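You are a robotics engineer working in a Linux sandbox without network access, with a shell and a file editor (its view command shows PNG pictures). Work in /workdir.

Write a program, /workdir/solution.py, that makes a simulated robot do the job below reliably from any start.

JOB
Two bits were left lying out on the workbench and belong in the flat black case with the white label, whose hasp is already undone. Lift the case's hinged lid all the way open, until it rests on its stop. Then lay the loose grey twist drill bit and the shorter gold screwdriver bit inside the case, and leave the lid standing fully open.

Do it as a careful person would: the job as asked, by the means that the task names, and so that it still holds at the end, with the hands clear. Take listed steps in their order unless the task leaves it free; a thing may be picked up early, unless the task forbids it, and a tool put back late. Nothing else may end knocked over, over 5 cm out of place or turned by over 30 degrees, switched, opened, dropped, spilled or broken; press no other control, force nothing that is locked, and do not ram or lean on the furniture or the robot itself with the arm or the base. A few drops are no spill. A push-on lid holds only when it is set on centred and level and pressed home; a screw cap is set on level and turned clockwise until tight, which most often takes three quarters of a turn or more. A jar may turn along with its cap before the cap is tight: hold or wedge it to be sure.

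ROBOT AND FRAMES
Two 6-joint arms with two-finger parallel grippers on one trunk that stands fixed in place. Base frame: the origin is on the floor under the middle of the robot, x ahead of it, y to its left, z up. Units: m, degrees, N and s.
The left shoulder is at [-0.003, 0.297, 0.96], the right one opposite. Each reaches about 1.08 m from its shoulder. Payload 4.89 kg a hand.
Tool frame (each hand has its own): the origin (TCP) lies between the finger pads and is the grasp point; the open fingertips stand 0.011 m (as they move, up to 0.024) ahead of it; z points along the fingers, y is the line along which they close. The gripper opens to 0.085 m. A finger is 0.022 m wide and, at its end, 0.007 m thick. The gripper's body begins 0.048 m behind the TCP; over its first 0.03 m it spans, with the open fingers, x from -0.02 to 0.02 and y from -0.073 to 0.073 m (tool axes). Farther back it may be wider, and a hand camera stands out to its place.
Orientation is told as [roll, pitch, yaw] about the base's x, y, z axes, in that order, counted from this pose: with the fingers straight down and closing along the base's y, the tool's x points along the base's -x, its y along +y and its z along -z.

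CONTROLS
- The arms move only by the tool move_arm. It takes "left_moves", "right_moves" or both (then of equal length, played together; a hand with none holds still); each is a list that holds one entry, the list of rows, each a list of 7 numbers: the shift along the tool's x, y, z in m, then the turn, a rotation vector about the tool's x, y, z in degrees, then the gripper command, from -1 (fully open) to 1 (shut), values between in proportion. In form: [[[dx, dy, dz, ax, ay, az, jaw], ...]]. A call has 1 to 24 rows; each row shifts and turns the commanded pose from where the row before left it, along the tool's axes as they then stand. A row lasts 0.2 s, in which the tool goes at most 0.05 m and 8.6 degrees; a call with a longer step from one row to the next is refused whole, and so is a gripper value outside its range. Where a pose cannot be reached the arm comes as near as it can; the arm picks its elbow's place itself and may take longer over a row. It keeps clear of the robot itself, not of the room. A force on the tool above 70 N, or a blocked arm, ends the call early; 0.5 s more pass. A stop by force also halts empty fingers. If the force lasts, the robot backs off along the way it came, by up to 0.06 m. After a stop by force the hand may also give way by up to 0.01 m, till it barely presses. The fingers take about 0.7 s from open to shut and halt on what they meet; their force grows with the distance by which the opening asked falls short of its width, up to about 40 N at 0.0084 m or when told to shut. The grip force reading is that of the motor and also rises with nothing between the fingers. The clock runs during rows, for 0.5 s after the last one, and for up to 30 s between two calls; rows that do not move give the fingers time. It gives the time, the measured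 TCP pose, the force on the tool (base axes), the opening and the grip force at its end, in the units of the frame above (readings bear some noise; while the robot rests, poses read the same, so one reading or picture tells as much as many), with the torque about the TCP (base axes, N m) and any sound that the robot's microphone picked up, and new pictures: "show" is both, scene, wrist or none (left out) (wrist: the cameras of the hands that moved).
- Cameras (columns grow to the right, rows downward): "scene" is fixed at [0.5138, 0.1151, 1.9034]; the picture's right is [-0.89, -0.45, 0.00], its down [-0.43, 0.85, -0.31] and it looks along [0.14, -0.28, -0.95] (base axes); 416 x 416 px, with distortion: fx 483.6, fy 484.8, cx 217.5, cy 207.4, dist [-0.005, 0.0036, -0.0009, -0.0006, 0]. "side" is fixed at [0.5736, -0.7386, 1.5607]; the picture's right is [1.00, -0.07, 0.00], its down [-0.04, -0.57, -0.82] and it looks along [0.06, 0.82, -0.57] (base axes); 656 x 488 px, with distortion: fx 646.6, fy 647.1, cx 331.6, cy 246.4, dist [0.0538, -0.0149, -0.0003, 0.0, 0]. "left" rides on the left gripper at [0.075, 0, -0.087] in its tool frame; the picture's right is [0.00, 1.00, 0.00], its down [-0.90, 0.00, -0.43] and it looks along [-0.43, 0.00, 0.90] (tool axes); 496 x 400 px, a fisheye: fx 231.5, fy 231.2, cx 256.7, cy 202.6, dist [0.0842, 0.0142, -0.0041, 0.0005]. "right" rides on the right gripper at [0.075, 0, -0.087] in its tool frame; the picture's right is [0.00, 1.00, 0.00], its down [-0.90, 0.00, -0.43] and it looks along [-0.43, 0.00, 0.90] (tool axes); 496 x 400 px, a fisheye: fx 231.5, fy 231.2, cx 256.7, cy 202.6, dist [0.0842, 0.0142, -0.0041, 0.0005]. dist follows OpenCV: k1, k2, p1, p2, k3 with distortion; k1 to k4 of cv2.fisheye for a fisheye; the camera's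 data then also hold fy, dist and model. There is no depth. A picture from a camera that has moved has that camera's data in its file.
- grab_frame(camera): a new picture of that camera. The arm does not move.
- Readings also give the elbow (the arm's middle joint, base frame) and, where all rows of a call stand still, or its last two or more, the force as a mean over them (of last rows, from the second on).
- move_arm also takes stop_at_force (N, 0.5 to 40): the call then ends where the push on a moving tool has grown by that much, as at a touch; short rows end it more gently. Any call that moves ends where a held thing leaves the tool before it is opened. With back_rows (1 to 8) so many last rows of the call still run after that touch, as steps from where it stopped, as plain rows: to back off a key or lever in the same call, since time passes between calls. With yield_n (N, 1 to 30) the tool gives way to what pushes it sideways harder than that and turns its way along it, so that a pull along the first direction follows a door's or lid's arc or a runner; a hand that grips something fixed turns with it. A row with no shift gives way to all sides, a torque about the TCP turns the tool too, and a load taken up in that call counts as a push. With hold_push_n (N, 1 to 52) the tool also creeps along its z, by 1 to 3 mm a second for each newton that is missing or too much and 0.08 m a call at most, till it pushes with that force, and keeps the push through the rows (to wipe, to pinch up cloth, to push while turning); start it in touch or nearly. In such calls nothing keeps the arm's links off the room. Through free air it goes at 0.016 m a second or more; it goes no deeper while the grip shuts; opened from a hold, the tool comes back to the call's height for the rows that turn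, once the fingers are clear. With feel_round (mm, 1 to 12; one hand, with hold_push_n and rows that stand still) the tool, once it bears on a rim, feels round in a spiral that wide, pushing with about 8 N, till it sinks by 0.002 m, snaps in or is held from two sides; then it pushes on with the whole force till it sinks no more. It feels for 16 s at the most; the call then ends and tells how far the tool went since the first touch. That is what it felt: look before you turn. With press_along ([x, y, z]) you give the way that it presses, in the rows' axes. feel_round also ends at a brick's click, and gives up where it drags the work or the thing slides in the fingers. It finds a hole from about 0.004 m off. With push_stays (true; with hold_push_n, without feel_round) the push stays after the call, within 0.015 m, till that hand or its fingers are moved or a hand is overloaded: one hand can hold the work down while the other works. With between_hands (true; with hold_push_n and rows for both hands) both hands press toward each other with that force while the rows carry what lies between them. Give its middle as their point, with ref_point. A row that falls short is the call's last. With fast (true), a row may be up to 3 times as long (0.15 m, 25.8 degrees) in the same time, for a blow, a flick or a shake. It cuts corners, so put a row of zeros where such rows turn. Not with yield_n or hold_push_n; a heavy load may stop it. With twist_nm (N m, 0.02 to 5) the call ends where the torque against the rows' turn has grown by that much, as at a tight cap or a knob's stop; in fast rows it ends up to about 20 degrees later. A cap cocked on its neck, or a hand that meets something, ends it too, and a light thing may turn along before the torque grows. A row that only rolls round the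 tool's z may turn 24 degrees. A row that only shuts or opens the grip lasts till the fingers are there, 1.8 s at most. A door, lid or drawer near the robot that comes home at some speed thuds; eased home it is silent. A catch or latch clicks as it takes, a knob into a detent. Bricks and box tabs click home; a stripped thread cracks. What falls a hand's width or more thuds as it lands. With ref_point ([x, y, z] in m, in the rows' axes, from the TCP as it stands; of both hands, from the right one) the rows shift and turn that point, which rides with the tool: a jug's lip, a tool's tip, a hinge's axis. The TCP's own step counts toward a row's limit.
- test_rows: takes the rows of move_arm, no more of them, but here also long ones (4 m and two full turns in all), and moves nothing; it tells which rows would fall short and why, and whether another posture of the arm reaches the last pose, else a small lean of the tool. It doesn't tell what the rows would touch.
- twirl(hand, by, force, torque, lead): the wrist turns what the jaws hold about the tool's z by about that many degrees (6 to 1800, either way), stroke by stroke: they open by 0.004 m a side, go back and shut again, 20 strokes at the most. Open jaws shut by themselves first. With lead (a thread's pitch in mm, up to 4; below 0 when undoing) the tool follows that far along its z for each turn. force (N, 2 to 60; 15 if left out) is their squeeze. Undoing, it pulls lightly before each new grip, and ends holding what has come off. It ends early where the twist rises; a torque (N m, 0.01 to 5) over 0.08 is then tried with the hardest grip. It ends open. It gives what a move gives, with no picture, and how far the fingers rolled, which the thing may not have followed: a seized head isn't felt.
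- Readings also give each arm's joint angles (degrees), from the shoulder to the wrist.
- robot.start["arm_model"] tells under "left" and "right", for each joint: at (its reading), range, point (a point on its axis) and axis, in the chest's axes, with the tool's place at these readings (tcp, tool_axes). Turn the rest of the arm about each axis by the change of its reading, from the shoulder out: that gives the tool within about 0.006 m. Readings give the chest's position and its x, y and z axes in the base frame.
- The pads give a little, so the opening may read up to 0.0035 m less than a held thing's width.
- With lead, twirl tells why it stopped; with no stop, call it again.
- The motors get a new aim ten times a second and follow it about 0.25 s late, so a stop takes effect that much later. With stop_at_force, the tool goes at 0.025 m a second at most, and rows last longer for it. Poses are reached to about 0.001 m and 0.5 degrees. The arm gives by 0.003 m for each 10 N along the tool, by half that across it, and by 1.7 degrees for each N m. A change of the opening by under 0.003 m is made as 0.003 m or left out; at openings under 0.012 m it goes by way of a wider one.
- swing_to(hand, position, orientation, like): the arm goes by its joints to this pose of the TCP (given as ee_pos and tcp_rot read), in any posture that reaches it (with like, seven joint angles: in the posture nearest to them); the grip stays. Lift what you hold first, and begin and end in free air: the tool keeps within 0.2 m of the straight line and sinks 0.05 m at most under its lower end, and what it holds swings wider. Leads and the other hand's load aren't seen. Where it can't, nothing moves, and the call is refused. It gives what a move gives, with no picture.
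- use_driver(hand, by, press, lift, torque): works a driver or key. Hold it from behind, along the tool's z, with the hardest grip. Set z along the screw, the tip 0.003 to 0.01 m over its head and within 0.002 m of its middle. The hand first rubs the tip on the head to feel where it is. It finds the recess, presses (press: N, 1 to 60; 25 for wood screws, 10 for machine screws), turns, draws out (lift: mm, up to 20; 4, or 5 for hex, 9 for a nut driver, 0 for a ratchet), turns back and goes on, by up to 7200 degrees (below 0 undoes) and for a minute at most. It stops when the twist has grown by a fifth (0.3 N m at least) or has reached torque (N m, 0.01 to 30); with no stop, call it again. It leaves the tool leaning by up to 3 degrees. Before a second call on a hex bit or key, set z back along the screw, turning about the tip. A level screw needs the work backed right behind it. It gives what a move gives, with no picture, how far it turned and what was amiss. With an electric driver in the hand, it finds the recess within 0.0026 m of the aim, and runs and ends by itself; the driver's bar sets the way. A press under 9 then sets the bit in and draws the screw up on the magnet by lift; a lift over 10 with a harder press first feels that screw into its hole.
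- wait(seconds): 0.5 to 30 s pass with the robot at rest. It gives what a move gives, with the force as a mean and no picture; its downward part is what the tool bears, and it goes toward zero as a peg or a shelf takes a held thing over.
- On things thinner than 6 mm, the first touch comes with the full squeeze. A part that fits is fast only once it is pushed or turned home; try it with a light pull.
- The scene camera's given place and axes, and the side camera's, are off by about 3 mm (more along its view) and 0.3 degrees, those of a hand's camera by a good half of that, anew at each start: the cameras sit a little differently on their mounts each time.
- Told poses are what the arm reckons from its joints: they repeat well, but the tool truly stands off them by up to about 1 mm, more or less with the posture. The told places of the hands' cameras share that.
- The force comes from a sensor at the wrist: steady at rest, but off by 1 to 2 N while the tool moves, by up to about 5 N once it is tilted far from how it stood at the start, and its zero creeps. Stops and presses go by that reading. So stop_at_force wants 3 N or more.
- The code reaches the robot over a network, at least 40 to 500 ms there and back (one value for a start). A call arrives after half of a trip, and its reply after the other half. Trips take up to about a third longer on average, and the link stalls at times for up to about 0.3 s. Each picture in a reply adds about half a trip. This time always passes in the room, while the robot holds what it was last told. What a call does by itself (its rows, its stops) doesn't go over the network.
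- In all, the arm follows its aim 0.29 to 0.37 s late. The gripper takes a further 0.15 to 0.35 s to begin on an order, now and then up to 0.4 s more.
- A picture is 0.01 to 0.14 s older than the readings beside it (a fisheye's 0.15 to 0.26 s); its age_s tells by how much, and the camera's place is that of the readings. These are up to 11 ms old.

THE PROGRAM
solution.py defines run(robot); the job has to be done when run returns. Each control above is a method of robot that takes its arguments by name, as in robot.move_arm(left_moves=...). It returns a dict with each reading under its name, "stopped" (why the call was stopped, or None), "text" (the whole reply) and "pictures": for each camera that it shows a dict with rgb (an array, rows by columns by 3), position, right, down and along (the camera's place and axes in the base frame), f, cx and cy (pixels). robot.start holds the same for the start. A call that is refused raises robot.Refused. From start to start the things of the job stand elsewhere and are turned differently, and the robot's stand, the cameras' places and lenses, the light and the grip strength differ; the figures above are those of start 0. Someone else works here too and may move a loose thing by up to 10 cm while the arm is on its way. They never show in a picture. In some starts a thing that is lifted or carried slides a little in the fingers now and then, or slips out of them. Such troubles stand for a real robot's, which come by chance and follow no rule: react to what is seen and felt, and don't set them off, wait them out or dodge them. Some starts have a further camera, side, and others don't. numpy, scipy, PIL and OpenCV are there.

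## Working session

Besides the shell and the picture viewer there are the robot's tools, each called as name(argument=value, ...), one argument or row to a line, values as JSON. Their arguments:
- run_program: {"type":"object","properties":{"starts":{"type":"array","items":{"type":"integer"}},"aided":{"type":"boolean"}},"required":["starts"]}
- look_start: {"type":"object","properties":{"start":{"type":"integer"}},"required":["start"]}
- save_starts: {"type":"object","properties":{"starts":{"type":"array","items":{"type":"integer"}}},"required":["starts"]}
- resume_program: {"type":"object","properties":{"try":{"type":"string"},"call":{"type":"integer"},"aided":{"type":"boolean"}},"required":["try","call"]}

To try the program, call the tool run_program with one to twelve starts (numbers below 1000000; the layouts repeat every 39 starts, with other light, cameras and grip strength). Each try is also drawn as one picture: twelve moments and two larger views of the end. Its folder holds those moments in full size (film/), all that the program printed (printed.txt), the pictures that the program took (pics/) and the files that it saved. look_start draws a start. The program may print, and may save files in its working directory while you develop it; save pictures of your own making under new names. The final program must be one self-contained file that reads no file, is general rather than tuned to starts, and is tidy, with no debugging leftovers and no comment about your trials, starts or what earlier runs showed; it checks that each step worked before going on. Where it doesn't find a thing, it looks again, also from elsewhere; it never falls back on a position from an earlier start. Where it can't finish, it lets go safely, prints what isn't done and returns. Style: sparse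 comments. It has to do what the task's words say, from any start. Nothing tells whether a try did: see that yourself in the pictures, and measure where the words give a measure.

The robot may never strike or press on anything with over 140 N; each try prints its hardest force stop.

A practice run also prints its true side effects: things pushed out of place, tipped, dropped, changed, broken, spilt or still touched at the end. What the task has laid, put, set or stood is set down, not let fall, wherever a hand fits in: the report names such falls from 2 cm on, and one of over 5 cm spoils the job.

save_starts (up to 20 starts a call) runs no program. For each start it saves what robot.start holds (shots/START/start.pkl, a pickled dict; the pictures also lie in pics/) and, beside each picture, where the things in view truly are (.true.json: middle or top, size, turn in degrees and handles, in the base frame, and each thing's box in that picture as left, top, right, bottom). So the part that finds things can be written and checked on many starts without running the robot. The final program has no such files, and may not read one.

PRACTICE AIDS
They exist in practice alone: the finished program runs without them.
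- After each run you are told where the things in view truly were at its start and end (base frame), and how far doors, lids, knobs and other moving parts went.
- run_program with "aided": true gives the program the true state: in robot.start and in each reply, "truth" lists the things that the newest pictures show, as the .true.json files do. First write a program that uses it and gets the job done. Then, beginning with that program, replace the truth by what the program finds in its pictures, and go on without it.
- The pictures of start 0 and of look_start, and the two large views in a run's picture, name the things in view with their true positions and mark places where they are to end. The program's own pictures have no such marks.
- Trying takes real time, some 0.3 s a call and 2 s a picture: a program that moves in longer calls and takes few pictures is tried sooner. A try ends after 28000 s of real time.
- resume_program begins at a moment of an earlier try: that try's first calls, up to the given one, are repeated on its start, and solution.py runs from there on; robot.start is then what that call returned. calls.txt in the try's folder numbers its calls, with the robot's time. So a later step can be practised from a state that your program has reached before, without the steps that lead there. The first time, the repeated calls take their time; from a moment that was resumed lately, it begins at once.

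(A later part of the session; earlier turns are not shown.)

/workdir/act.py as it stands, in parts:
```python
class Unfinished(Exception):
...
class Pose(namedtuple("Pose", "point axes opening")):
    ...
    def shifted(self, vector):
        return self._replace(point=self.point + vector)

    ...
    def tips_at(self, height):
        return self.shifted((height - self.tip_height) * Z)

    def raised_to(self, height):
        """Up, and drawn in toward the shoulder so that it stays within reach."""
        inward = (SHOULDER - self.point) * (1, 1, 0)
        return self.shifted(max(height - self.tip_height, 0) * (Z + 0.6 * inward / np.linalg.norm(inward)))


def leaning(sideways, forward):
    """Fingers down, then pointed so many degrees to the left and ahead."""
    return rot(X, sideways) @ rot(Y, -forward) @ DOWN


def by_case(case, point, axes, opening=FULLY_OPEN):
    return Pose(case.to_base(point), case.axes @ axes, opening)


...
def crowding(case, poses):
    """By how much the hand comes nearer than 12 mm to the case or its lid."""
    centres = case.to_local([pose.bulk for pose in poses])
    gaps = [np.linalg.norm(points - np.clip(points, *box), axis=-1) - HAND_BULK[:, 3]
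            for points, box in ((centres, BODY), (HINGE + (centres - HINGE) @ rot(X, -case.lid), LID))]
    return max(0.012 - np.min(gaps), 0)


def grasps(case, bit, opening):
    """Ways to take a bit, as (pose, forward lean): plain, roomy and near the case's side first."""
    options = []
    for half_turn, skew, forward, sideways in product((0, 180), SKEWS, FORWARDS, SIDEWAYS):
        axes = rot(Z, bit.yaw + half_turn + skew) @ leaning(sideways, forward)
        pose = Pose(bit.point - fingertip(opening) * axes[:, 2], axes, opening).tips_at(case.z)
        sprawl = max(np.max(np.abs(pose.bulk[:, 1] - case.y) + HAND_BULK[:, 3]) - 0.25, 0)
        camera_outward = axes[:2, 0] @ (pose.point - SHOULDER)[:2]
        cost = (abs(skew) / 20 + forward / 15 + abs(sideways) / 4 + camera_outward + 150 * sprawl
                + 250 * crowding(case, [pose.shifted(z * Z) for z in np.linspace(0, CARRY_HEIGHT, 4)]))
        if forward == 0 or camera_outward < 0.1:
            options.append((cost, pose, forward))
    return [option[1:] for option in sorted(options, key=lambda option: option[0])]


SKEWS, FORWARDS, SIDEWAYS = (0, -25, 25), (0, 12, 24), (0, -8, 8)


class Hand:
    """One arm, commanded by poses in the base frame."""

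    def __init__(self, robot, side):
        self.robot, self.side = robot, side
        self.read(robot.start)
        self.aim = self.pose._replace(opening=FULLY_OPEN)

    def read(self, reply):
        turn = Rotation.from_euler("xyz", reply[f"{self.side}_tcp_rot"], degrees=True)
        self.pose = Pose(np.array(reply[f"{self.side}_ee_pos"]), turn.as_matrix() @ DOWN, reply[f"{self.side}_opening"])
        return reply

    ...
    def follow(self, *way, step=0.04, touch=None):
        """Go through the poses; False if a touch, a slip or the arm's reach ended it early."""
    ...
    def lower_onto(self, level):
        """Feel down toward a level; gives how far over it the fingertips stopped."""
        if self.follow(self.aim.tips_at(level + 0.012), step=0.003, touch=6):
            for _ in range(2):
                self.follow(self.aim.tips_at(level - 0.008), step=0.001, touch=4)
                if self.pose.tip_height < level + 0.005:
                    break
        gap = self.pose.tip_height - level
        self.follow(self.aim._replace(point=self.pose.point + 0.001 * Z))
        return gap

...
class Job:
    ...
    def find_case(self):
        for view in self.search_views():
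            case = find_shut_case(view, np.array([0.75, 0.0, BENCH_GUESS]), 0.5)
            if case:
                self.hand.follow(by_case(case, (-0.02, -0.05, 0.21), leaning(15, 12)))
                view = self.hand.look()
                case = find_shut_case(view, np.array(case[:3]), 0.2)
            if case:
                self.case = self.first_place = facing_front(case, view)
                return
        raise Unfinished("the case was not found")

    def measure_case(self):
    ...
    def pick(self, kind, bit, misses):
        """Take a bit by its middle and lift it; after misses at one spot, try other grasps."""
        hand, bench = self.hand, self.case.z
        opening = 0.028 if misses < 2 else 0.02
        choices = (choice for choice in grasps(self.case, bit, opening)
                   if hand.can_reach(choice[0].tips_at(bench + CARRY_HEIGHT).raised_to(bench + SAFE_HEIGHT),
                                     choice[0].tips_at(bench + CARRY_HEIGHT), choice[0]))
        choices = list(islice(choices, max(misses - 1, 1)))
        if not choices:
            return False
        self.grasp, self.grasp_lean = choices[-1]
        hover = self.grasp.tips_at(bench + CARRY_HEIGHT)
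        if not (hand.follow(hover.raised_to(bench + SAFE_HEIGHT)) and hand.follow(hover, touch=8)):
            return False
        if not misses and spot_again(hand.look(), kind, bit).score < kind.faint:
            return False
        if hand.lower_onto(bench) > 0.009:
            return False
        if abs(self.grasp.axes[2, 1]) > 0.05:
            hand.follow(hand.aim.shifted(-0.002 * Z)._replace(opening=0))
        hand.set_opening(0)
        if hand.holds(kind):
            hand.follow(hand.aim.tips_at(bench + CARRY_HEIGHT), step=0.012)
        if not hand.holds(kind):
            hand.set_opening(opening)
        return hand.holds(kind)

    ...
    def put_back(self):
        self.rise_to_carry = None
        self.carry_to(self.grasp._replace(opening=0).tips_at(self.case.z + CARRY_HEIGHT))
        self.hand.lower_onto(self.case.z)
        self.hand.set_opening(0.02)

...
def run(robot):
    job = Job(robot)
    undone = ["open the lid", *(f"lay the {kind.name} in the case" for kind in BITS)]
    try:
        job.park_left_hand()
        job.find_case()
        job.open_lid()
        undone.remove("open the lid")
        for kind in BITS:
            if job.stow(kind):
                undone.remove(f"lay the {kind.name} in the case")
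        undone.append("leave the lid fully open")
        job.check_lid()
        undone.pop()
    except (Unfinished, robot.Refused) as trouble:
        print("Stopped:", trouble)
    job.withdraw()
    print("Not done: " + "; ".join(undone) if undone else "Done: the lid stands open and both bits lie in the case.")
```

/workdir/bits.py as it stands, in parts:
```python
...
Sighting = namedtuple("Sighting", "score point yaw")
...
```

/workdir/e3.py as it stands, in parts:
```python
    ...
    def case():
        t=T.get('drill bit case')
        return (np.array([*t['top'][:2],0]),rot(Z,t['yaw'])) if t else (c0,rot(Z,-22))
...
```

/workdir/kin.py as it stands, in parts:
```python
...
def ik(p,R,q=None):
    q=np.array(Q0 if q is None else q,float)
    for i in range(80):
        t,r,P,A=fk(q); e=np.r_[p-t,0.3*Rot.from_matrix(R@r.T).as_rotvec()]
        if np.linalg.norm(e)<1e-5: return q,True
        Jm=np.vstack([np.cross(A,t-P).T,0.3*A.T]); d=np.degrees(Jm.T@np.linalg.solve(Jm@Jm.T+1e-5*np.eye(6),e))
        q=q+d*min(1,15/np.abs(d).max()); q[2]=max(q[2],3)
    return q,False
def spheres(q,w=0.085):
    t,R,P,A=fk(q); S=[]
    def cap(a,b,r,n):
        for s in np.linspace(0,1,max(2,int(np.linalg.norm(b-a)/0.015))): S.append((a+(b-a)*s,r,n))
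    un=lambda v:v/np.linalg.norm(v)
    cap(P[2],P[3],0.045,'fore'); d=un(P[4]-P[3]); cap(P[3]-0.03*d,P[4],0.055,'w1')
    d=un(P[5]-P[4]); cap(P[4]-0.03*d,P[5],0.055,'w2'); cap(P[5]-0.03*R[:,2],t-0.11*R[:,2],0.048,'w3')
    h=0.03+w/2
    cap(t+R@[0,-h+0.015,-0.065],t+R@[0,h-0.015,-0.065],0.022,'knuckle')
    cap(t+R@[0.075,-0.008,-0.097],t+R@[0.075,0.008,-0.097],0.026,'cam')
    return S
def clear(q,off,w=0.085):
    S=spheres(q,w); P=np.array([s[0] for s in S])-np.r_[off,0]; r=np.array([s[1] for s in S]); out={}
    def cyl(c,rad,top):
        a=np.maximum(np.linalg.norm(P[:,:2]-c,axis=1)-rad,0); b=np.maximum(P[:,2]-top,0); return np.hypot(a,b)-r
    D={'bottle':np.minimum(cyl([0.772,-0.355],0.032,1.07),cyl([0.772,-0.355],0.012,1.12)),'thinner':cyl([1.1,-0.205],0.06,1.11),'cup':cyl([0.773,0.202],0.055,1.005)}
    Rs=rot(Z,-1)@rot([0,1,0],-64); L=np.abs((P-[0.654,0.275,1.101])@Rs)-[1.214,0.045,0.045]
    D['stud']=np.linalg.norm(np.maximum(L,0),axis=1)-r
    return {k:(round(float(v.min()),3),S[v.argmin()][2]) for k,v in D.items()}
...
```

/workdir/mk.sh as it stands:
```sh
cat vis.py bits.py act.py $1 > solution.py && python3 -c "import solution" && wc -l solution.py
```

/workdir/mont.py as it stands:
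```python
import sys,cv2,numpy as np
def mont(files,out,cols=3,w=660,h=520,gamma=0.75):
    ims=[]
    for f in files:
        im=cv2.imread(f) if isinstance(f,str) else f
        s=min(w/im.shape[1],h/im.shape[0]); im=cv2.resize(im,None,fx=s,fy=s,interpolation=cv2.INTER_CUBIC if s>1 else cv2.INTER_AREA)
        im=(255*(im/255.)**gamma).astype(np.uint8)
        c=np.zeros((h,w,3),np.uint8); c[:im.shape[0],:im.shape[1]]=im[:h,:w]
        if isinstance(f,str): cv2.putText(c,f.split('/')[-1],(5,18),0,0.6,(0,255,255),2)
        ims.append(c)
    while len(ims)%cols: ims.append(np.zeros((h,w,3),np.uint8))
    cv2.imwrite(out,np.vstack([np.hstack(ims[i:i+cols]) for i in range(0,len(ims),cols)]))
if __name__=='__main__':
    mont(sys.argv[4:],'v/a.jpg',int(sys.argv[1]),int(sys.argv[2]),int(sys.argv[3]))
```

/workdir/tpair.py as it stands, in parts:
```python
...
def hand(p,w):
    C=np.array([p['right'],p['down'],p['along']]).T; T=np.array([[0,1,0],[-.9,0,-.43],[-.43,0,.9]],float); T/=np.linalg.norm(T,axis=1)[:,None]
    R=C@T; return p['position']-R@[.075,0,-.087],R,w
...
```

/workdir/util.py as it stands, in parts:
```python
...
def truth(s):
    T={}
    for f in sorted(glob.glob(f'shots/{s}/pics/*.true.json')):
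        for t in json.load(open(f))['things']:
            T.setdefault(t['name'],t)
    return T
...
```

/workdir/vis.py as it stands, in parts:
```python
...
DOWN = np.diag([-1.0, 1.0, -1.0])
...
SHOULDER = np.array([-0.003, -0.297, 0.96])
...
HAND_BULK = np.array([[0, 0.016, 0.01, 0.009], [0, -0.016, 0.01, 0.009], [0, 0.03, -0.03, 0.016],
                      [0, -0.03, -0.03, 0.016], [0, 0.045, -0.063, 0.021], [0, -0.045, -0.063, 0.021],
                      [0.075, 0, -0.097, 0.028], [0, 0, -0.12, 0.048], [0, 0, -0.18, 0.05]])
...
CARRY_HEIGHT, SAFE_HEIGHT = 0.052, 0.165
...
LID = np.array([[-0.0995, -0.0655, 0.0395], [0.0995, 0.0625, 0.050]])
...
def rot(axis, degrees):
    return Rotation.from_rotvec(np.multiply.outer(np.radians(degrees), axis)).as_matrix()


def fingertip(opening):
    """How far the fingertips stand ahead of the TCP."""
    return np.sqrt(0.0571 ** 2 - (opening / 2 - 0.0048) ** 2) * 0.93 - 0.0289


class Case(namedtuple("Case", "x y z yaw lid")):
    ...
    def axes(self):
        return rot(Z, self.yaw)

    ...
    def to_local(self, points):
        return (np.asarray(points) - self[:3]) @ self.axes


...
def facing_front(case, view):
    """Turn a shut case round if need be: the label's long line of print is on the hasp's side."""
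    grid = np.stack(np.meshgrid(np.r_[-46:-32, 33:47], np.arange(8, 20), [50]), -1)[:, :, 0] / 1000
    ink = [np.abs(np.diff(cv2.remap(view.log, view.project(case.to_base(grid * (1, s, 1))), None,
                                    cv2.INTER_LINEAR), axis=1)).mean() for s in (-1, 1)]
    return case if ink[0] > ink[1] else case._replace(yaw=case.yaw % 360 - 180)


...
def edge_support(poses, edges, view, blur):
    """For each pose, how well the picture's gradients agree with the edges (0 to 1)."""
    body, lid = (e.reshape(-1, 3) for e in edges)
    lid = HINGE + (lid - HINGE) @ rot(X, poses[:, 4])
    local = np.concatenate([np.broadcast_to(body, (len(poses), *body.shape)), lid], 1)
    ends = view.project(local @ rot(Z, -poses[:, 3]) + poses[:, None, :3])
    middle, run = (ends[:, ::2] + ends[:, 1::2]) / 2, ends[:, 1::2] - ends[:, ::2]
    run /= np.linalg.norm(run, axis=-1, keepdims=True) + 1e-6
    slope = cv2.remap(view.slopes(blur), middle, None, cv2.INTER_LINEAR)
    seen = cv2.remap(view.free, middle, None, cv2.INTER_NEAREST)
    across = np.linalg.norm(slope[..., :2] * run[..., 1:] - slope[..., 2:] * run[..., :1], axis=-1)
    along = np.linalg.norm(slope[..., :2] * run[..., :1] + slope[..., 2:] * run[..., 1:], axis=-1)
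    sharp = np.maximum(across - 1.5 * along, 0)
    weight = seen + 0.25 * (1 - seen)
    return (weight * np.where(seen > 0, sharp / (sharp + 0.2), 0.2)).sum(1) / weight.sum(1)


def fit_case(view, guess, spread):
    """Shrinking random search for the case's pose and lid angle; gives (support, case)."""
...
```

```bash
cd /workdir && python3 - <<'E'
s=open('vis.py').read()
s=s.replace("""    body, lid = (e.reshape(-1, 3) for e in edges)
""","""    body, lid = (e.reshape(-1, 3) for e in edges)
    if len(body) + len(lid) < 40:
        return np.zeros(len(poses))
""")
open('vis.py','w').write(s)
s=open('kin.py').read()
s=s.replace("h=0.03+w/2","h=0.057+w*0.1")
open('kin.py','w').write(s)
E
cat > mc.py <<'E'
import sys,kin
from util import truth
exec(open('vis.py').read()+open('bits.py').read()+open('act.py').read())
if len(sys.argv)>1: exec(sys.argv[1])
rng=np.random.default_rng(0); R=[]
def reach(poses):
    q=None; Q=[]
    for p in poses:
        if q is None:
            yaw=Rotation.from_matrix(p.axes@DOWN).as_euler('xyz',degrees=True)[2]
            q=kin.ik(np.array([.55,-.05,1.1]),rot(Z,yaw/2)@DOWN)[0]; q=kin.ik(np.array([.55,-.05,1.1]),p.axes,q)[0]
        q,ok=kin.ik(p.point,p.axes,q)
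        if not ok or abs(q[5])>175: return None
        Q.append(q)
    return Q
for s in range(39):
    T=truth(s); c=np.array(T['drill bit case lid']['centre']); off=np.round(c[:2]-[.805,-.046],2); case=Case(c[0],c[1]+.001,.9,-22,110)
    for name in ('driver bit','drill bit'):
      if name not in T: continue
      for k in range(7 if name=='driver bit' else 4):
        P=np.array(T[name]['centre']); yaw=T[name]['yaw']
        if k:
            while 1:
                a=rng.uniform(0,6.283); Q=P+rng.uniform(.05,.1)*np.array([np.cos(a),np.sin(a),0]); r=Q[:2]-off; l=case.to_local(Q)
                if r[0]>.605 and r[1]<.225 and np.hypot(*(r-[.76,.105]))>.05 and np.hypot(*(r-[.773,.202]))>.085 and np.hypot(*(r-[.675,-.205]))>.065 and (abs(l[0])>.135 or l[1]<-.12): break
            P=Q; yaw+=rng.uniform(-45,45)
        for i,(g,f) in enumerate(grasps(case,Sighting(1,P,yaw),.028)):
            h=g.tips_at(.952); way=[h.raised_to(1.065),h,g]; Q=reach(way)
            if Q: break
        else: R.append((name,k>0,s,*(P[:2]-off),yaw,None)); continue
        C=[kin.clear(q,off,.028) for q in Q]; m=min((v[0],kk,v[1]) for cc in C for kk,v in cc.items())
        R.append((name,k>0,s,*(P[:2]-off),yaw,(i,f,round(np.degrees(g.axes[2,1])),.012-crowding(case,[g,h]),m)))
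for name in ('driver bit','drill bit'):
  for mv in (False,True):
    L=[r for r in R if r[0]==name and r[1]==mv]; G=[r for r in L if r[6]]
    print(name,'moved' if mv else 'init',len(L),'unreach',len(L)-len(G),'pitched',sum(r[6][1]>0 for r in G),'rolled',sum(r[6][2]!=0 for r in G),'lidclr',np.sort([r[6][3] for r in G])[:4].round(3),'maxtests',max(r[6][0] for r in G))
    for r in sorted(G,key=lambda r:r[6][4])[:6 if mv else 2]: print('   ',r[2],np.round(r[3:6],2),r[6][1:3],r[6][4])
E
python3 mc.py > /tmp/a.txt & python3 mc.py "SIDEWAYS=(0,)" > /tmp/b.txt; wait; cat /tmp/a.txt /tmp/b.txt
```

```text
driver bit init 39 unreach 0 pitched 0 rolled 0 lidclr [0.012 0.012 0.012 0.012] maxtests 0
    38 [  0.66   0.08 -54.  ] (0, 0) (0.047, 'cup', 'knuckle')
    24 [ 0.64  0.12 36.  ] (0, 0) (0.048, 'stud', 'knuckle')
driver bit moved 234 unreach 0 pitched 57 rolled 5 lidclr [-0.001  0.005  0.005  0.006] maxtests 2
    24 [0.67 0.22 1.59] (24, 0) (-0.022, 'stud', 'knuckle')
    8 [  0.67   0.19 -53.97] (12, 0) (-0.016, 'cup', 'knuckle')
    28 [  0.7    0.13 -23.05] (0, 0) (-0.013, 'cup', 'knuckle')
    34 [ 6.4000e-01  1.8000e-01 -1.8785e+02] (0, 0) (-0.013, 'stud', 'knuckle')
    31 [  0.68   0.15 102.62] (0, 0) (-0.011, 'cup', 'knuckle')
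    31 [ 0.68  0.15 86.12] (0, 0) (-0.007, 'cup', 'knuckle')
drill bit init 39 unreach 0 pitched 0 rolled 0 lidclr [0.012 0.012 0.012 0.012] maxtests 0
    6 [ 0.66 -0.13 90.  ] (0, 0) (0.086, 'bottle', 'w1')
    7 [ 0.66 -0.13 90.  ] (0, 0) (0.091, 'bottle', 'w1')
drill bit moved 117 unreach 0 pitched 3 rolled 0 lidclr [0.007 0.009 0.011 0.011] maxtests 0
    13 [ 0.74 -0.16 78.06] (0, 0) (0.037, 'bottle', 'w1')
    28 [ 0.74 -0.15 66.06] (0, 0) (0.037, 'bottle', 'w1')
    13 [  0.74  -0.18 121.97] (0, 0) (0.039, 'bottle', 'w1')
    22 [ 0.73 -0.17 99.44] (0, 0) (0.04, 'bottle', 'w1')
    38 [  0.73  -0.16 127.19] (0, 0) (0.049, 'bottle', 'w1')
    0 [ 0.72 -0.16 96.44] (0, 0) (0.063, 'bottle', 'w1')
driver bit init 39 unreach 0 pitched 0 rolled 0 lidclr [0.012 0.012 0.012 0.012] maxtests 0
    38 [  0.66   0.08 -54.  ] (0, 0) (0.047, 'cup', 'knuckle')
    24 [ 0.64  0.12 36.  ] (0, 0) (0.048, 'stud', 'knuckle')
driver bit moved 234 unreach 0 pitched 60 rolled 0 lidclr [-0.001  0.002  0.005  0.005] maxtests 5
    24 [0.67 0.22 1.59] (24, 0) (-0.022, 'stud', 'knuckle')
    8 [  0.67   0.19 -53.97] (12, 0) (-0.016, 'cup', 'knuckle')
    28 [  0.7    0.13 -23.05] (0, 0) (-0.013, 'cup', 'knuckle')
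    34 [ 6.4000e-01  1.8000e-01 -1.8785e+02] (0, 0) (-0.013, 'stud', 'knuckle')
    31 [  0.68   0.15 102.62] (0, 0) (-0.011, 'cup', 'knuckle')
    20 [  0.67   0.17 -24.21] (12, 0) (-0.011, 'stud', 'knuckle')
drill bit init 39 unreach 0 pitched 0 rolled 0 lidclr [0.012 0.012 0.012 0.012] maxtests 0
    6 [ 0.66 -0.13 90.  ] (0, 0) (0.086, 'bottle', 'w1')
    7 [ 0.66 -0.13 90.  ] (0, 0) (0.091, 'bottle', 'w1')
drill bit moved 117 unreach 0 pitched 3 rolled 0 lidclr [0.007 0.009 0.011 0.011] maxtests 0
    13 [ 0.74 -0.16 78.06] (0, 0) (0.037, 'bottle', 'w1')
    28 [ 0.74 -0.15 66.06] (0, 0) (0.037, 'bottle', 'w1')
    13 [  0.74  -0.18 121.97] (0, 0) (0.039, 'bottle', 'w1')
    22 [ 0.73 -0.17 99.44] (0, 0) (0.04, 'bottle', 'w1')
    38 [  0.73  -0.16 127.19] (0, 0) (0.049, 'bottle', 'w1')
    0 [ 0.72 -0.16 96.44] (0, 0) (0.063, 'bottle', 'w1')
```

```bash
cd /workdir && python3 - <<'E'
s=open('act.py').read()
a=s.index('def grasps'); b=s.index('class Hand')
s=s[:a]+'''def grasps(case, bit, opening):
    """Ways to take a bit, as (pose, forward lean): the plain and roomy ones first."""
    options = []
    for half_turn, skew, lean in product((0, 180), (0, -15, 15, -30, 30), (0, 12, 24)):
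        axes = rot(Z, bit.yaw + half_turn + skew) @ leaning(0, lean)
        pose = Pose(bit.point - fingertip(opening) * axes[:, 2], axes, opening).tips_at(case.z)
        behind_lid = max(np.max(case.to_local(pose.bulk)[:, 1] + HAND_BULK[:, 3]) - 0.16, 0)
        camera_outward = axes[:2, 0] @ (pose.point - SHOULDER)[:2]
        cost = (abs(skew) / 20 + lean / 15 + camera_outward + 150 * behind_lid
                + 250 * crowding(case, [pose.shifted(z * Z) for z in np.linspace(0, CARRY_HEIGHT, 4)]))
        if lean == 0 or camera_outward < 0.1:
            options.append((cost, pose, lean))
    return [option[1:] for option in sorted(options, key=lambda option: option[0])]


'''+s[b:]
s=s.replace("""        if abs(self.grasp.axes[2, 1]) > 0.05:
            hand.follow(hand.aim.shifted(-0.002 * Z)._replace(opening=0))
""","")
s=s.replace("        self.rise_to_carry = None\n","")
s=s.replace("""                self.case = self.first_place = facing_front(case, view)
                return
        raise Unfinished("the case was not found")
""","""                self.case = self.first_place = self.feel_height(facing_front(case, view), view)
                return
        raise Unfinished("the case was not found")

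    def feel_height(self, case, view):
        \"\"\"One picture tells height poorly: touch the lid, then fit the case again at that level.\"\"\"
        above = by_case(case, (-0.03, 0, 0), leaning(15, 12), 0.03).tips_at(case.z + LID[1, 2] + 0.025)
        self.hand.follow(above)
        gap = self.hand.lower_onto(case.z + LID[1, 2])
        self.hand.follow(above.shifted(0.03 * Z))
        if abs(gap) > 0.009:
            return case
        return fit_case(view, case._replace(z=case.z + gap), (0.004, 0.004, 0, 1, 0))[1]
""")
s=s.replace("self.aim.tips_at(level - 0.008)","self.aim.tips_at(level - 0.011)")
s=s.replace("    except (Unfinished, robot.Refused) as trouble:","    except Exception as trouble:")
open('act.py','w').write(s)
E
python3 mc.py | head -11; sh mk.sh dev.py
```

```text
driver bit init 39 unreach 0 pitched 0 rolled 0 lidclr [0.012 0.012 0.012 0.012] maxtests 0
    38 [  0.66   0.08 -54.  ] (0, 0) (0.047, 'cup', 'knuckle')
    24 [ 0.64  0.12 36.  ] (0, 0) (0.048, 'stud', 'knuckle')
driver bit moved 234 unreach 0 pitched 77 rolled 0 lidclr [-0.001  0.002  0.005  0.006] maxtests 2
    24 [0.67 0.22 1.59] (24, 0) (-0.022, 'stud', 'knuckle')
    20 [  0.67   0.17 -24.21] (24, 0) (-0.007, 'stud', 'knuckle')
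    8 [  0.67   0.19 -53.97] (24, 0) (-0.005, 'cup', 'knuckle')
    10 [  0.7    0.12 108.86] (0, 0) (-0.002, 'cup', 'knuckle')
    33 [  0.68   0.16 150.52] (0, 0) (-0.002, 'cup', 'knuckle')
    24 [ 0.66  0.22 61.3 ] (24, 0) (0.001, 'stud', 'knuckle')
drill bit init 39 unreach 0 pitched 0 rolled 0 lidclr [0.012 0.012 0.012 0.012] maxtests 0
717 solution.py
```

run_program(
  starts=[14,23,16,17,18,19,21,22,24,26,27,28],
)

```text
start 14: the program ran to its end; ended at 285 s after 162 calls; force stops 0; side effects: none; picture: runs/013_start14/film.png
truly, at the start (base frame, m): drill bit case lid middle [0.755, 0.004, 0.945], turned to 0.2 degrees (shut 0.0, open 110.0); drill bit middle [0.572, -0.085, 0.904], turned -165.0 degrees; drill bit case top [0.755, 0.005, 0.905], turned -22.0 degrees; driver bit middle [0.586, 0.095, 0.902], turned -166.0 degrees; long treated stud middle [0.604, 0.325, 1.101], turned -1.0 degrees; insulating tape roll middle [0.625, -0.155, 0.909], turned 0.0 degrees; exterior wood glue bottle middle [0.722, -0.305, 1.01], turned -50.0 degrees; drill bit case hasp middle [0.723, -0.074, 0.946], turned to 80.0 degrees (shut 0.0, open 80.0); maple offcut middle [0.705, -0.21, 0.906], turned -30.0 degrees
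truly, at the end (base frame, m): drill bit case lid middle [0.791, 0.092, 0.999], turned to 110.0 degrees (shut 0.0, open 110.0); drill bit middle [0.628, -0.11, 0.904], turned -167.0 degrees; drill bit case top [0.755, 0.006, 0.905], turned -22.0 degrees; driver bit middle [0.702, 0.025, 0.908], turned 158.0 degrees; long treated stud middle [0.604, 0.325, 1.101], turned -1.0 degrees; insulating tape roll middle [0.625, -0.155, 0.909], turned 0.0 degrees; exterior wood glue bottle middle [0.722, -0.305, 1.01], turned -50.0 degrees; maple offcut middle [0.705, -0.21, 0.906], turned -30.0 degrees
truly, parts that move: drill bit case lid turns from 0 (shut) to 110 (open) degrees: 0.2 at the start, -0 to 110 on the way, 110 at the end; drill bit case hasp turns from 0 (shut) to 80 (open) degrees: 80 at the start, 80 to 80 on the way, 80 at the end; steel hinge leaf turns from 0 (shut) to 175 (open) degrees: 0 at the start, 0 to 0 on the way, 0 at the end
gap1 case(0.752,0.004,0.899,-22,0) lid62 lid108 (0.58,0.569,-0.087,195) h0.72 gap1 pick=False/0.0281 lid108 (0.69,0.626,-0.113,192) h0.68 STOP[stopped in row 14 (right hand): the force on the tool change [-0.  0.  8.] op0.0281] gap20 pick=False/0.0281 lid110 (0.66,0.625,-0.113,191) STOP[stopped in row 14 (right hand): the force on the tool change [-0.  0.  8.] op0.0284] gap20 pick=False/0.0284 lid111 (0.63,0.625,-0.113,192) STOP[stopped in row 14 (right hand): the force on the tool change [-1.  0.  8.] op0.0205] gap20 pick=False/0.0205 lid109 (0.65,0.625,-0.113,192) STOP[stopped in row 14 (right hand): the force on the tool change [1. 0. 8.] op0.0202] gap20 pick=False/0.0202 lid110 (0.69,0.625,-0.113,192) STOP[stopped in row 14 (right hand): the force on the tool change [-0.  0.  8.] op0.0202] gap20 pick=False/0.0202 lid110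 (0.62,0.625,-0.112,193) STOP[stopped in row 14 (right hand): the force on the tool change [0. 0. 8.] op0.0205] gap20 pick=False/0.0205/lean12,0 lid110 (0.64,0.626,-0.113,192) x STOP[stopped in row 14 (right hand): the force on the tool change [ 0. -0.  8.] op0.0205] gap20 pick=False/0.0205 lid109 (0.57,0.587,0.094,194) h0.57 gap0 pick=True/0.0065 gap0 in=True lid111 Not done: lay the drill bit in the case

start 23: the program ran to its end; ended at 214 s after 108 calls; force stops 0; side effects: none; picture: runs/013_start23/film.png
truly, at the start (base frame, m): drill bit case lid middle [0.805, 0.054, 0.945], turned to 0.2 degrees (shut 0.0, open 110.0); drill bit middle [0.6, -0.031, 0.904], turned 55.0 degrees; drill bit case top [0.805, 0.055, 0.905], turned -22.0 degrees; driver bit middle [0.655, 0.174, 0.902], turned -102.0 degrees; long treated stud middle [0.654, 0.375, 1.101], turned -1.0 degrees; insulating tape roll middle [0.675, -0.105, 0.909], turned 0.0 degrees; spray gun cup middle [0.773, 0.302, 0.952], turned -30.0 degrees; exterior wood glue bottle middle [0.772, -0.255, 1.01], turned -50.0 degrees; pine offcut middle [0.76, 0.205, 0.916], turned -20.0 degrees; maple offcut middle [0.755, -0.16, 0.906], turned -30.0 degrees; drill bit case hasp middle [0.773, -0.024, 0.946], turned to 80.0 degrees (shut 0.0, open 80.0)
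truly, at the end (base frame, m): drill bit case lid middle [0.847, 0.137, 0.999], turned to 110.0 degrees (shut 0.0, open 110.0); drill bit middle [0.838, 0.04, 0.909], turned -24.0 degrees; drill bit case top [0.809, 0.052, 0.905], turned -23.0 degrees; driver bit middle [0.752, 0.08, 0.908], turned 156.0 degrees; insulating tape roll middle [0.675, -0.105, 0.909], turned 0.0 degrees; long treated stud middle [0.654, 0.375, 1.101], turned -1.0 degrees; exterior wood glue bottle middle [0.772, -0.255, 1.01], turned -50.0 degrees; maple offcut middle [0.755, -0.16, 0.906], turned -30.0 degrees
truly, parts that move: drill bit case lid turns from 0 (shut) to 110 (open) degrees: 0.2 at the start, -0 to 110 on the way, 110 at the end; drill bit case hasp turns from 0 (shut) to 80 (open) degrees: 80 at the start, 80 to 80 on the way, 80 at the end; steel hinge leaf turns from 0 (shut) to 175 (open) degrees: 0 at the start, 0 to 0 on the way, 0 at the end
gap-7 case(0.808,0.056,0.899,-22,0) TRACK(0.801,0.120,0.899,-22,0) lid0 TRACK(0.802,0.121,0.899,-23,0) lid1 lid63 lid110 (0.75,0.599,-0.034,55) h0.17 pick=False/0.0281 lid111 (0.74,0.599,-0.034,56) gap1 pick=True/0.0079 gap0 in=True (0.57,0.657,0.180,258) h0.69 gap-0 pick=False/0.0281 lid110 (0.51,0.674,0.271,77) h0.70 gap-0 pick=True/0.0065/lean12,0 gap0 in=True lid110 Done: the lid stands open and both bits lie in the case.

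start 16: the program ran to its end; ended at 135 s after 72 calls; force stops 0; side effects: none; picture: runs/013_start16/film.png
truly, at the start (base frame, m): drill bit case lid middle [0.805, -0.046, 0.945], turned to 0.2 degrees (shut 0.0, open 110.0); drill bit middle [0.66, -0.13, 0.904], turned 90.0 degrees; drill bit case top [0.805, -0.045, 0.905], turned -22.0 degrees; driver bit middle [0.658, 0.086, 0.902], turned -93.0 degrees; long treated stud middle [0.654, 0.275, 1.101], turned -1.0 degrees
truly, at the end (base frame, m): drill bit case lid middle [0.842, 0.042, 0.999], turned to 110.0 degrees (shut 0.0, open 110.0); drill bit middle [0.832, -0.057, 0.909], turned -23.0 degrees; drill bit case top [0.805, -0.044, 0.905], turned -23.0 degrees; driver bit middle [0.754, -0.024, 0.908], turned 157.0 degrees; long treated stud middle [0.654, 0.275, 1.101], turned -1.0 degrees
truly, parts that move: drill bit case lid turns from 0 (shut) to 110 (open) degrees: 0.2 at the start, -0 to 110 on the way, 110 at the end; drill bit case hasp turns from 0 (shut) to 80 (open) degrees: 80 at the start, 80 to 80 on the way, 80 at the end; steel hinge leaf turns from 0 (shut) to 175 (open) degrees: 0 at the start, 0 to 0 on the way, 0 at the end
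gap1 case(0.806,-0.044,0.899,-23,0) lid62 lid110 (0.83,0.659,-0.132,90) h0.54 gap1 pick=True/0.008 gap0 in=True (0.54,0.657,0.089,86) h0.66 gap-0 pick=True/0.0064 gap0 in=True lid108 Done: the lid stands open and both bits lie in the case.

start 17: the program ran to its end; ended at 139 s after 74 calls; force stops 0; side effects: none; picture: runs/013_start17/film.png
truly, at the start (base frame, m): drill bit case lid middle [0.755, 0.004, 0.945], turned to 0.2 degrees (shut 0.0, open 110.0); drill bit middle [0.542, -0.09, 0.904], turned 98.0 degrees; drill bit case top [0.755, 0.005, 0.905], turned -22.0 degrees; driver bit middle [0.586, 0.098, 0.902], turned 160.0 degrees; long treated stud middle [0.604, 0.325, 1.101], turned -1.0 degrees; insulating tape roll middle [0.625, -0.155, 0.909], turned 0.0 degrees; exterior wood glue bottle middle [0.722, -0.305, 1.01], turned -50.0 degrees; drill bit case hasp middle [0.723, -0.074, 0.946], turned to 80.0 degrees (shut 0.0, open 80.0); maple offcut middle [0.705, -0.21, 0.906], turned -30.0 degrees
truly, at the end (base frame, m): drill bit case lid middle [0.791, 0.091, 0.999], turned to 110.0 degrees (shut 0.0, open 110.0); drill bit middle [0.784, -0.007, 0.909], turned -22.0 degrees; drill bit case top [0.755, 0.005, 0.905], turned -22.0 degrees; driver bit middle [0.705, 0.024, 0.908], turned 158.0 degrees; long treated stud middle [0.604, 0.325, 1.101], turned -1.0 degrees; insulating tape roll middle [0.625, -0.155, 0.909], turned 0.0 degrees; exterior wood glue bottle middle [0.722, -0.305, 1.01], turned -50.0 degrees; maple offcut middle [0.705, -0.21, 0.906], turned -30.0 degrees; drill bit middle [0.702, -0.006, 0.909], turned -22.0 degrees
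truly, parts that move: drill bit case lid turns from 0 (shut) to 110 (open) degrees: 0.2 at the start, -0 to 110 on the way, 110 at the end; drill bit case hasp turns from 0 (shut) to 80 (open) degrees: 80 at the start, 80 to 80 on the way, 80 at the end; steel hinge leaf turns from 0 (shut) to 175 (open) degrees: 0 at the start, 0 to 0 on the way, 0 at the end
gap-1 case(0.755,0.005,0.899,-22,0) lid62 lid109 (0.55,0.542,-0.096,100) h0.70 gap1 pick=True/0.0081 gap2 in=True None (0.43,0.586,0.096,340) h0.50 gap0 pick=True/0.0064 gap0 in=True lid109 Done: the lid stands open and both bits lie in the case.

start 18: the program ran to its end; ended at 174 s after 82 calls; force stops 0; side effects: none; picture: runs/013_start18/film.png
truly, at the start (base frame, m): drill bit case lid middle [0.805, 0.004, 0.945], turned to 0.2 degrees (shut 0.0, open 110.0); drill bit middle [0.66, -0.08, 0.904], turned 90.0 degrees; drill bit case top [0.805, 0.005, 0.905], turned -22.0 degrees; driver bit middle [0.62, 0.117, 0.902], turned -91.0 degrees; long treated stud middle [0.654, 0.325, 1.101], turned -1.0 degrees
truly, at the end (base frame, m): drill bit case lid middle [0.842, 0.092, 0.999], turned to 110.0 degrees (shut 0.0, open 110.0); drill bit middle [0.835, -0.009, 0.909], turned -22.0 degrees; drill bit case top [0.805, 0.006, 0.905], turned -23.0 degrees; driver bit middle [0.756, 0.024, 0.908], turned 157.0 degrees; long treated stud middle [0.654, 0.325, 1.101], turned -1.0 degrees
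truly, parts that move: drill bit case lid turns from 0 (shut) to 110 (open) degrees: 0.2 at the start, -0 to 110 on the way, 110 at the end; drill bit case hasp turns from 0 (shut) to 80 (open) degrees: 80 at the start, 80 to 80 on the way, 80 at the end; steel hinge leaf turns from 0 (shut) to 175 (open) degrees: 0 at the start, 0 to 0 on the way, 0 at the end
gap-3 case(0.803,0.004,0.900,-22,0) lid61 lid109 (0.81,0.660,-0.085,90) h0.30 pick=False/0.0289 lid109 (0.81,0.661,-0.084,90) gap1 pick=True/0.0081 gap0 in=True (0.56,0.620,0.119,89) h0.58 gap0 pick=True/0.0064 gap0 in=True lid110 Done: the lid stands open and both bits lie in the case.

start 19: the program ran to its end; ended at 143 s after 72 calls; force stops 0; side effects: none; picture: runs/013_start19/film.png
truly, at the start (base frame, m): drill bit case lid middle [0.805, 0.004, 0.945], turned to 0.2 degrees (shut 0.0, open 110.0); drill bit middle [0.601, -0.083, 0.904], turned -174.0 degrees; drill bit case top [0.805, 0.005, 0.905], turned -22.0 degrees; driver bit middle [0.658, 0.074, 0.903], turned 75.0 degrees; long treated stud middle [0.654, 0.325, 1.101], turned -1.0 degrees; insulating tape roll middle [0.675, -0.155, 0.909], turned 0.0 degrees; exterior wood glue bottle middle [0.772, -0.305, 1.01], turned -50.0 degrees
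truly, at the end (base frame, m): drill bit case lid middle [0.842, 0.092, 0.999], turned to 110.0 degrees (shut 0.0, open 110.0); drill bit middle [0.832, -0.011, 0.909], turned 156.0 degrees; drill bit case top [0.805, 0.006, 0.905], turned -23.0 degrees; driver bit middle [0.76, 0.024, 0.908], turned -23.0 degrees; long treated stud middle [0.654, 0.325, 1.101], turned -1.0 degrees; insulating tape roll middle [0.675, -0.155, 0.909], turned 0.0 degrees; exterior wood glue bottle middle [0.772, -0.305, 1.01], turned -50.0 degrees
truly, parts that move: drill bit case lid turns from 0 (shut) to 110 (open) degrees: 0.2 at the start, -0 to 110 on the way, 110 at the end; drill bit case hasp turns from 0 (shut) to 80 (open) degrees: 80 at the start, 80 to 80 on the way, 80 at the end; steel hinge leaf turns from 0 (shut) to 175 (open) degrees: 0 at the start, 0 to 0 on the way, 0 at the end
gap-1 case(0.807,0.004,0.900,-22,0) lid62 lid109 (0.51,0.602,-0.084,186) h0.57 gap1 pick=True/0.0081 gap0 in=True (0.51,0.659,0.072,74) h0.61 gap-0 pick=True/0.0063 gap0 in=True lid109 Done: the lid stands open and both bits lie in the case.

start 21: the program ran to its end; ended at 171 s after 72 calls; force stops 0; side effects: none; picture: runs/013_start21/film.png
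truly, at the start (base frame, m): drill bit case lid middle [0.855, -0.046, 0.945], turned to 0.2 degrees (shut 0.0, open 110.0); drill bit middle [0.648, -0.161, 0.904], turned -73.0 degrees; drill bit case top [0.855, -0.045, 0.905], turned -22.0 degrees; driver bit middle [0.685, 0.038, 0.902], turned -111.0 degrees; long treated stud middle [0.704, 0.275, 1.101], turned -1.0 degrees
truly, at the end (base frame, m): drill bit case lid middle [0.892, 0.042, 0.999], turned to 110.0 degrees (shut 0.0, open 110.0); drill bit middle [0.881, -0.056, 0.909], turned -23.0 degrees; drill bit case top [0.855, -0.044, 0.905], turned -23.0 degrees; driver bit middle [0.804, -0.022, 0.908], turned 158.0 degrees; long treated stud middle [0.704, 0.275, 1.101], turned -1.0 degrees
truly, parts that move: drill bit case lid turns from 0 (shut) to 110 (open) degrees: 0.2 at the start, -0 to 110 on the way, 110 at the end; drill bit case hasp turns from 0 (shut) to 80 (open) degrees: 80 at the start, 80 to 80 on the way, 80 at the end
gap1 case(0.857,-0.046,0.900,-22,0) lid62 lid109 (0.72,0.652,-0.163,285) h0.46 gap1 pick=True/0.0081 gap0 in=True (0.54,0.688,0.042,69) h0.59 gap-0 pick=True/0.0064 gap0 in=True lid111 Done: the lid stands open and both bits lie in the case.

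start 22: the program ran to its end; ended at 132 s after 72 calls; force stops 0; side effects: none; picture: runs/013_start22/film.png
truly, at the start (base frame, m): drill bit case lid middle [0.755, 0.004, 0.945], turned to 0.2 degrees (shut 0.0, open 110.0); drill bit middle [0.61, -0.08, 0.904], turned 90.0 degrees; drill bit case top [0.755, 0.005, 0.905], turned -22.0 degrees; driver bit middle [0.568, 0.111, 0.902], turned 51.0 degrees; long treated stud middle [0.604, 0.325, 1.101], turned -1.0 degrees; spray gun cup middle [0.723, 0.252, 0.952], turned -30.0 degrees; pine offcut middle [0.71, 0.155, 0.916], turned -20.0 degrees; denim rag middle [0.844, 0.269, 0.917], its own corners [[0.876, 0.183, 0.917], [0.918, 0.279, 0.95], [0.837, 0.367, 0.9], [0.765, 0.246, 0.923]], 40% lying open
truly, at the end (base frame, m): drill bit case lid middle [0.791, 0.091, 0.999], turned to 110.0 degrees (shut 0.0, open 110.0); drill bit middle [0.782, -0.006, 0.909], turned -23.0 degrees; drill bit case top [0.755, 0.006, 0.905], turned -22.0 degrees; driver bit middle [0.713, 0.024, 0.908], turned -22.0 degrees; long treated stud middle [0.604, 0.325, 1.101], turned -1.0 degrees
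truly, parts that move: drill bit case lid turns from 0 (shut) to 110 (open) degrees: 0.2 at the start, -0 to 110 on the way, 110 at the end; drill bit case hasp turns from 0 (shut) to 80 (open) degrees: 80 at the start, 80 to 80 on the way, 80 at the end; steel hinge leaf turns from 0 (shut) to 175 (open) degrees: 0 at the start, 0 to 0 on the way, 0 at the end
gap1 case(0.756,0.006,0.899,-23,0) lid63 lid110 (0.80,0.610,-0.083,90) h0.34 gap1 pick=True/0.0082 gap0 in=True (0.61,0.565,0.106,229) h0.66 gap0 pick=True/0.0065 gap0 in=True lid108 Done: the lid stands open and both bits lie in the case.

start 24: the program ran to its end; ended at 133 s after 72 calls; force stops 0; side effects: none; picture: runs/013_start24/film.png
truly, at the start (base frame, m): drill bit case lid middle [0.755, 0.004, 0.945], turned to 0.2 degrees (shut 0.0, open 110.0); drill bit middle [0.564, -0.071, 0.904], turned -39.0 degrees; drill bit case top [0.755, 0.005, 0.905], turned -22.0 degrees; driver bit middle [0.593, 0.174, 0.902], turned 36.0 degrees; long treated stud middle [0.604, 0.325, 1.101], turned -1.0 degrees; insulating tape roll middle [0.625, -0.155, 0.909], turned 0.0 degrees
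truly, at the end (base frame, m): drill bit case lid middle [0.791, 0.092, 0.999], turned to 110.0 degrees (shut 0.0, open 110.0); drill bit middle [0.778, -0.005, 0.909], turned -23.0 degrees; drill bit case top [0.755, 0.006, 0.905], turned -23.0 degrees; driver bit middle [0.712, 0.023, 0.908], turned -23.0 degrees; long treated stud middle [0.604, 0.325, 1.101], turned -1.0 degrees; insulating tape roll middle [0.625, -0.155, 0.909], turned 0.0 degrees
truly, parts that move: drill bit case lid turns from 0 (shut) to 110 (open) degrees: 0.2 at the start, -0 to 110 on the way, 110 at the end; drill bit case hasp turns from 0 (shut) to 80 (open) degrees: 80 at the start, 80 to 80 on the way, 80 at the end; steel hinge leaf turns from 0 (shut) to 175 (open) degrees: 0 at the start, 0 to 0 on the way, 0 at the end
gap-1 case(0.753,0.006,0.900,-22,0) lid62 lid109 (0.72,0.564,-0.073,318) h0.40 gap1 pick=True/0.008 gap0 in=True (0.65,0.588,0.170,217) h0.63 gap-0 pick=True/0.0064 gap0 in=True lid110 Done: the lid stands open and both bits lie in the case.

start 26: the program ran to its end; ended at 132 s after 72 calls; force stops 0; side effects: none; picture: runs/013_start26/film.png
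truly, at the start (base frame, m): drill bit case lid middle [0.805, -0.046, 0.945], turned to 0.2 degrees (shut 0.0, open 110.0); drill bit middle [0.61, -0.126, 0.904], turned -46.0 degrees; drill bit case top [0.805, -0.045, 0.905], turned -22.0 degrees; driver bit middle [0.651, 0.039, 0.902], turned -97.0 degrees; long treated stud middle [0.654, 0.275, 1.101], turned -1.0 degrees; insulating tape roll middle [0.675, -0.205, 0.909], turned 0.0 degrees; exterior wood glue bottle middle [0.772, -0.355, 1.01], turned -50.0 degrees; maple offcut middle [0.755, -0.26, 0.906], turned -30.0 degrees; drill bit case hasp middle [0.773, -0.124, 0.946], turned to 80.0 degrees (shut 0.0, open 80.0); spray gun cup middle [0.773, 0.202, 0.952], turned -30.0 degrees
truly, at the end (base frame, m): drill bit case lid middle [0.841, 0.042, 0.999], turned to 110.0 degrees (shut 0.0, open 110.0); drill bit middle [0.829, -0.056, 0.909], turned -23.0 degrees; drill bit case top [0.805, -0.044, 0.905], turned -23.0 degrees; driver bit middle [0.755, -0.024, 0.908], turned 157.0 degrees; insulating tape roll middle [0.675, -0.205, 0.909], turned 0.0 degrees; exterior wood glue bottle middle [0.772, -0.355, 1.01], turned -50.0 degrees; long treated stud middle [0.654, 0.275, 1.101], turned -1.0 degrees; maple offcut middle [0.755, -0.26, 0.906], turned -30.0 degrees
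truly, parts that move: drill bit case lid turns from 0 (shut) to 110 (open) degrees: 0.2 at the start, -0 to 110 on the way, 110 at the end; drill bit case hasp turns from 0 (shut) to 80 (open) degrees: 80 at the start, 80 to 80 on the way, 80 at the end
gap-2 case(0.806,-0.045,0.899,-22,0) lid62 lid109 (0.67,0.612,-0.127,311) h0.62 gap1 pick=True/0.0079 gap0 in=True (0.47,0.651,0.042,262) h0.58 gap-0 pick=True/0.0065 gap-0 in=True lid109 Done: the lid stands open and both bits lie in the case.

start 27: the program ran to its end; ended at 145 s after 72 calls; force stops 0; side effects: none; picture: runs/013_start27/film.png
truly, at the start (base frame, m): drill bit case lid middle [0.755, 0.004, 0.945], turned to 0.2 degrees (shut 0.0, open 110.0); drill bit middle [0.571, -0.074, 0.904], turned 152.0 degrees; drill bit case top [0.755, 0.005, 0.905], turned -22.0 degrees; driver bit middle [0.574, 0.169, 0.902], turned -89.0 degrees; long treated stud middle [0.604, 0.325, 1.101], turned -1.0 degrees; insulating tape roll middle [0.625, -0.155, 0.909], turned 0.0 degrees; drill bit case hasp middle [0.723, -0.074, 0.946], turned to 80.0 degrees (shut 0.0, open 80.0); exterior wood glue bottle middle [0.722, -0.305, 1.01], turned -50.0 degrees; maple offcut middle [0.705, -0.21, 0.906], turned -30.0 degrees
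truly, at the end (base frame, m): drill bit case lid middle [0.792, 0.092, 0.999], turned to 110.0 degrees (shut 0.0, open 110.0); drill bit middle [0.78, -0.004, 0.909], turned 157.0 degrees; drill bit case top [0.754, 0.007, 0.905], turned -23.0 degrees; driver bit middle [0.702, 0.03, 0.908], turned 157.0 degrees; long treated stud middle [0.604, 0.325, 1.101], turned -1.0 degrees; insulating tape roll middle [0.625, -0.155, 0.909], turned 0.0 degrees; exterior wood glue bottle middle [0.722, -0.305, 1.01], turned -50.0 degrees; maple offcut middle [0.705, -0.21, 0.906], turned -30.0 degrees; drill bit middle [0.701, -0.003, 0.909], turned -23.0 degrees
truly, parts that move: drill bit case lid turns from 0 (shut) to 110 (open) degrees: 0.2 at the start, -0 to 110 on the way, 110 at the end; drill bit case hasp turns from 0 (shut) to 80 (open) degrees: 80 at the start, 80 to 80 on the way, 80 at the end; steel hinge leaf turns from 0 (shut) to 175 (open) degrees: 0 at the start, 0 to 0 on the way, 0 at the end
gap-2 case(0.755,0.007,0.898,-22,0) lid63 lid109 (0.72,0.572,-0.075,151) h0.79 gap1 pick=True/0.008 gap0 in=True (0.53,0.573,0.174,90) h0.61 gap0 pick=True/0.0064 gap0 in=True lid109 Done: the lid stands open and both bits lie in the case.

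start 28: the program ran to its end; ended at 167 s after 72 calls; force stops 0; side effects: none; picture: runs/013_start28/film.png
truly, at the start (base frame, m): drill bit case lid middle [0.805, 0.004, 0.945], turned to 0.2 degrees (shut 0.0, open 110.0); drill bit middle [0.66, -0.08, 0.904], turned 90.0 degrees; drill bit case top [0.805, 0.005, 0.905], turned -22.0 degrees; driver bit middle [0.623, 0.115, 0.902], turned 20.0 degrees; long treated stud middle [0.654, 0.325, 1.101], turned -1.0 degrees
truly, at the end (base frame, m): drill bit case lid middle [0.842, 0.092, 0.999], turned to 110.0 degrees (shut 0.0, open 110.0); drill bit middle [0.832, -0.003, 0.909], turned -23.0 degrees; drill bit case top [0.805, 0.006, 0.905], turned -23.0 degrees; driver bit middle [0.761, 0.026, 0.908], turned -23.0 degrees; long treated stud middle [0.654, 0.325, 1.101], turned -1.0 degrees
truly, parts that move: drill bit case lid turns from 0 (shut) to 110 (open) degrees: 0.2 at the start, -0 to 110 on the way, 110 at the end; drill bit case hasp turns from 0 (shut) to 80 (open) degrees: 80 at the start, 80 to 80 on the way, 80 at the end; steel hinge leaf turns from 0 (shut) to 175 (open) degrees: 0 at the start, 0 to 0 on the way, 0 at the end
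gap-1 case(0.805,0.007,0.900,-21,0) lid63 lid110 (0.82,0.659,-0.082,90) h0.32 gap1 pick=True/0.008 gap-0 in=True (0.58,0.618,0.116,20) h0.65 gap-0 pick=True/0.0064 gap0 in=True lid110 Done: the lid stands open and both bits lie in the case.
```

```bash
cd /workdir
ls runs/013_start23/pics | grep right.png | head -8 | tr '\n' ' '; ls runs/013_start14/pics | grep right.png | head -14 | tr '\n' ' '
A=($(ls runs/013_start23/pics/*right.png)); B=($(ls runs/013_start14/pics/*right.png))
python3 mont.py 3 620 500 ${A[1]} ${A[2]} ${A[6]} ${B[9]} ${B[10]} ${B[11]}
```

```text
000_right.png 004_right.png 012_right.png 016_right.png 018_right.png 022_right.png 025_right.png 032_right.png 000_right.png 003_right.png 012_right.png 019_right.png 027_right.png 031_right.png 033_right.png 039_right.png 049_right.png 052_right.png 054_right.png 059_right.png 065_right.png 068_right.png 
```

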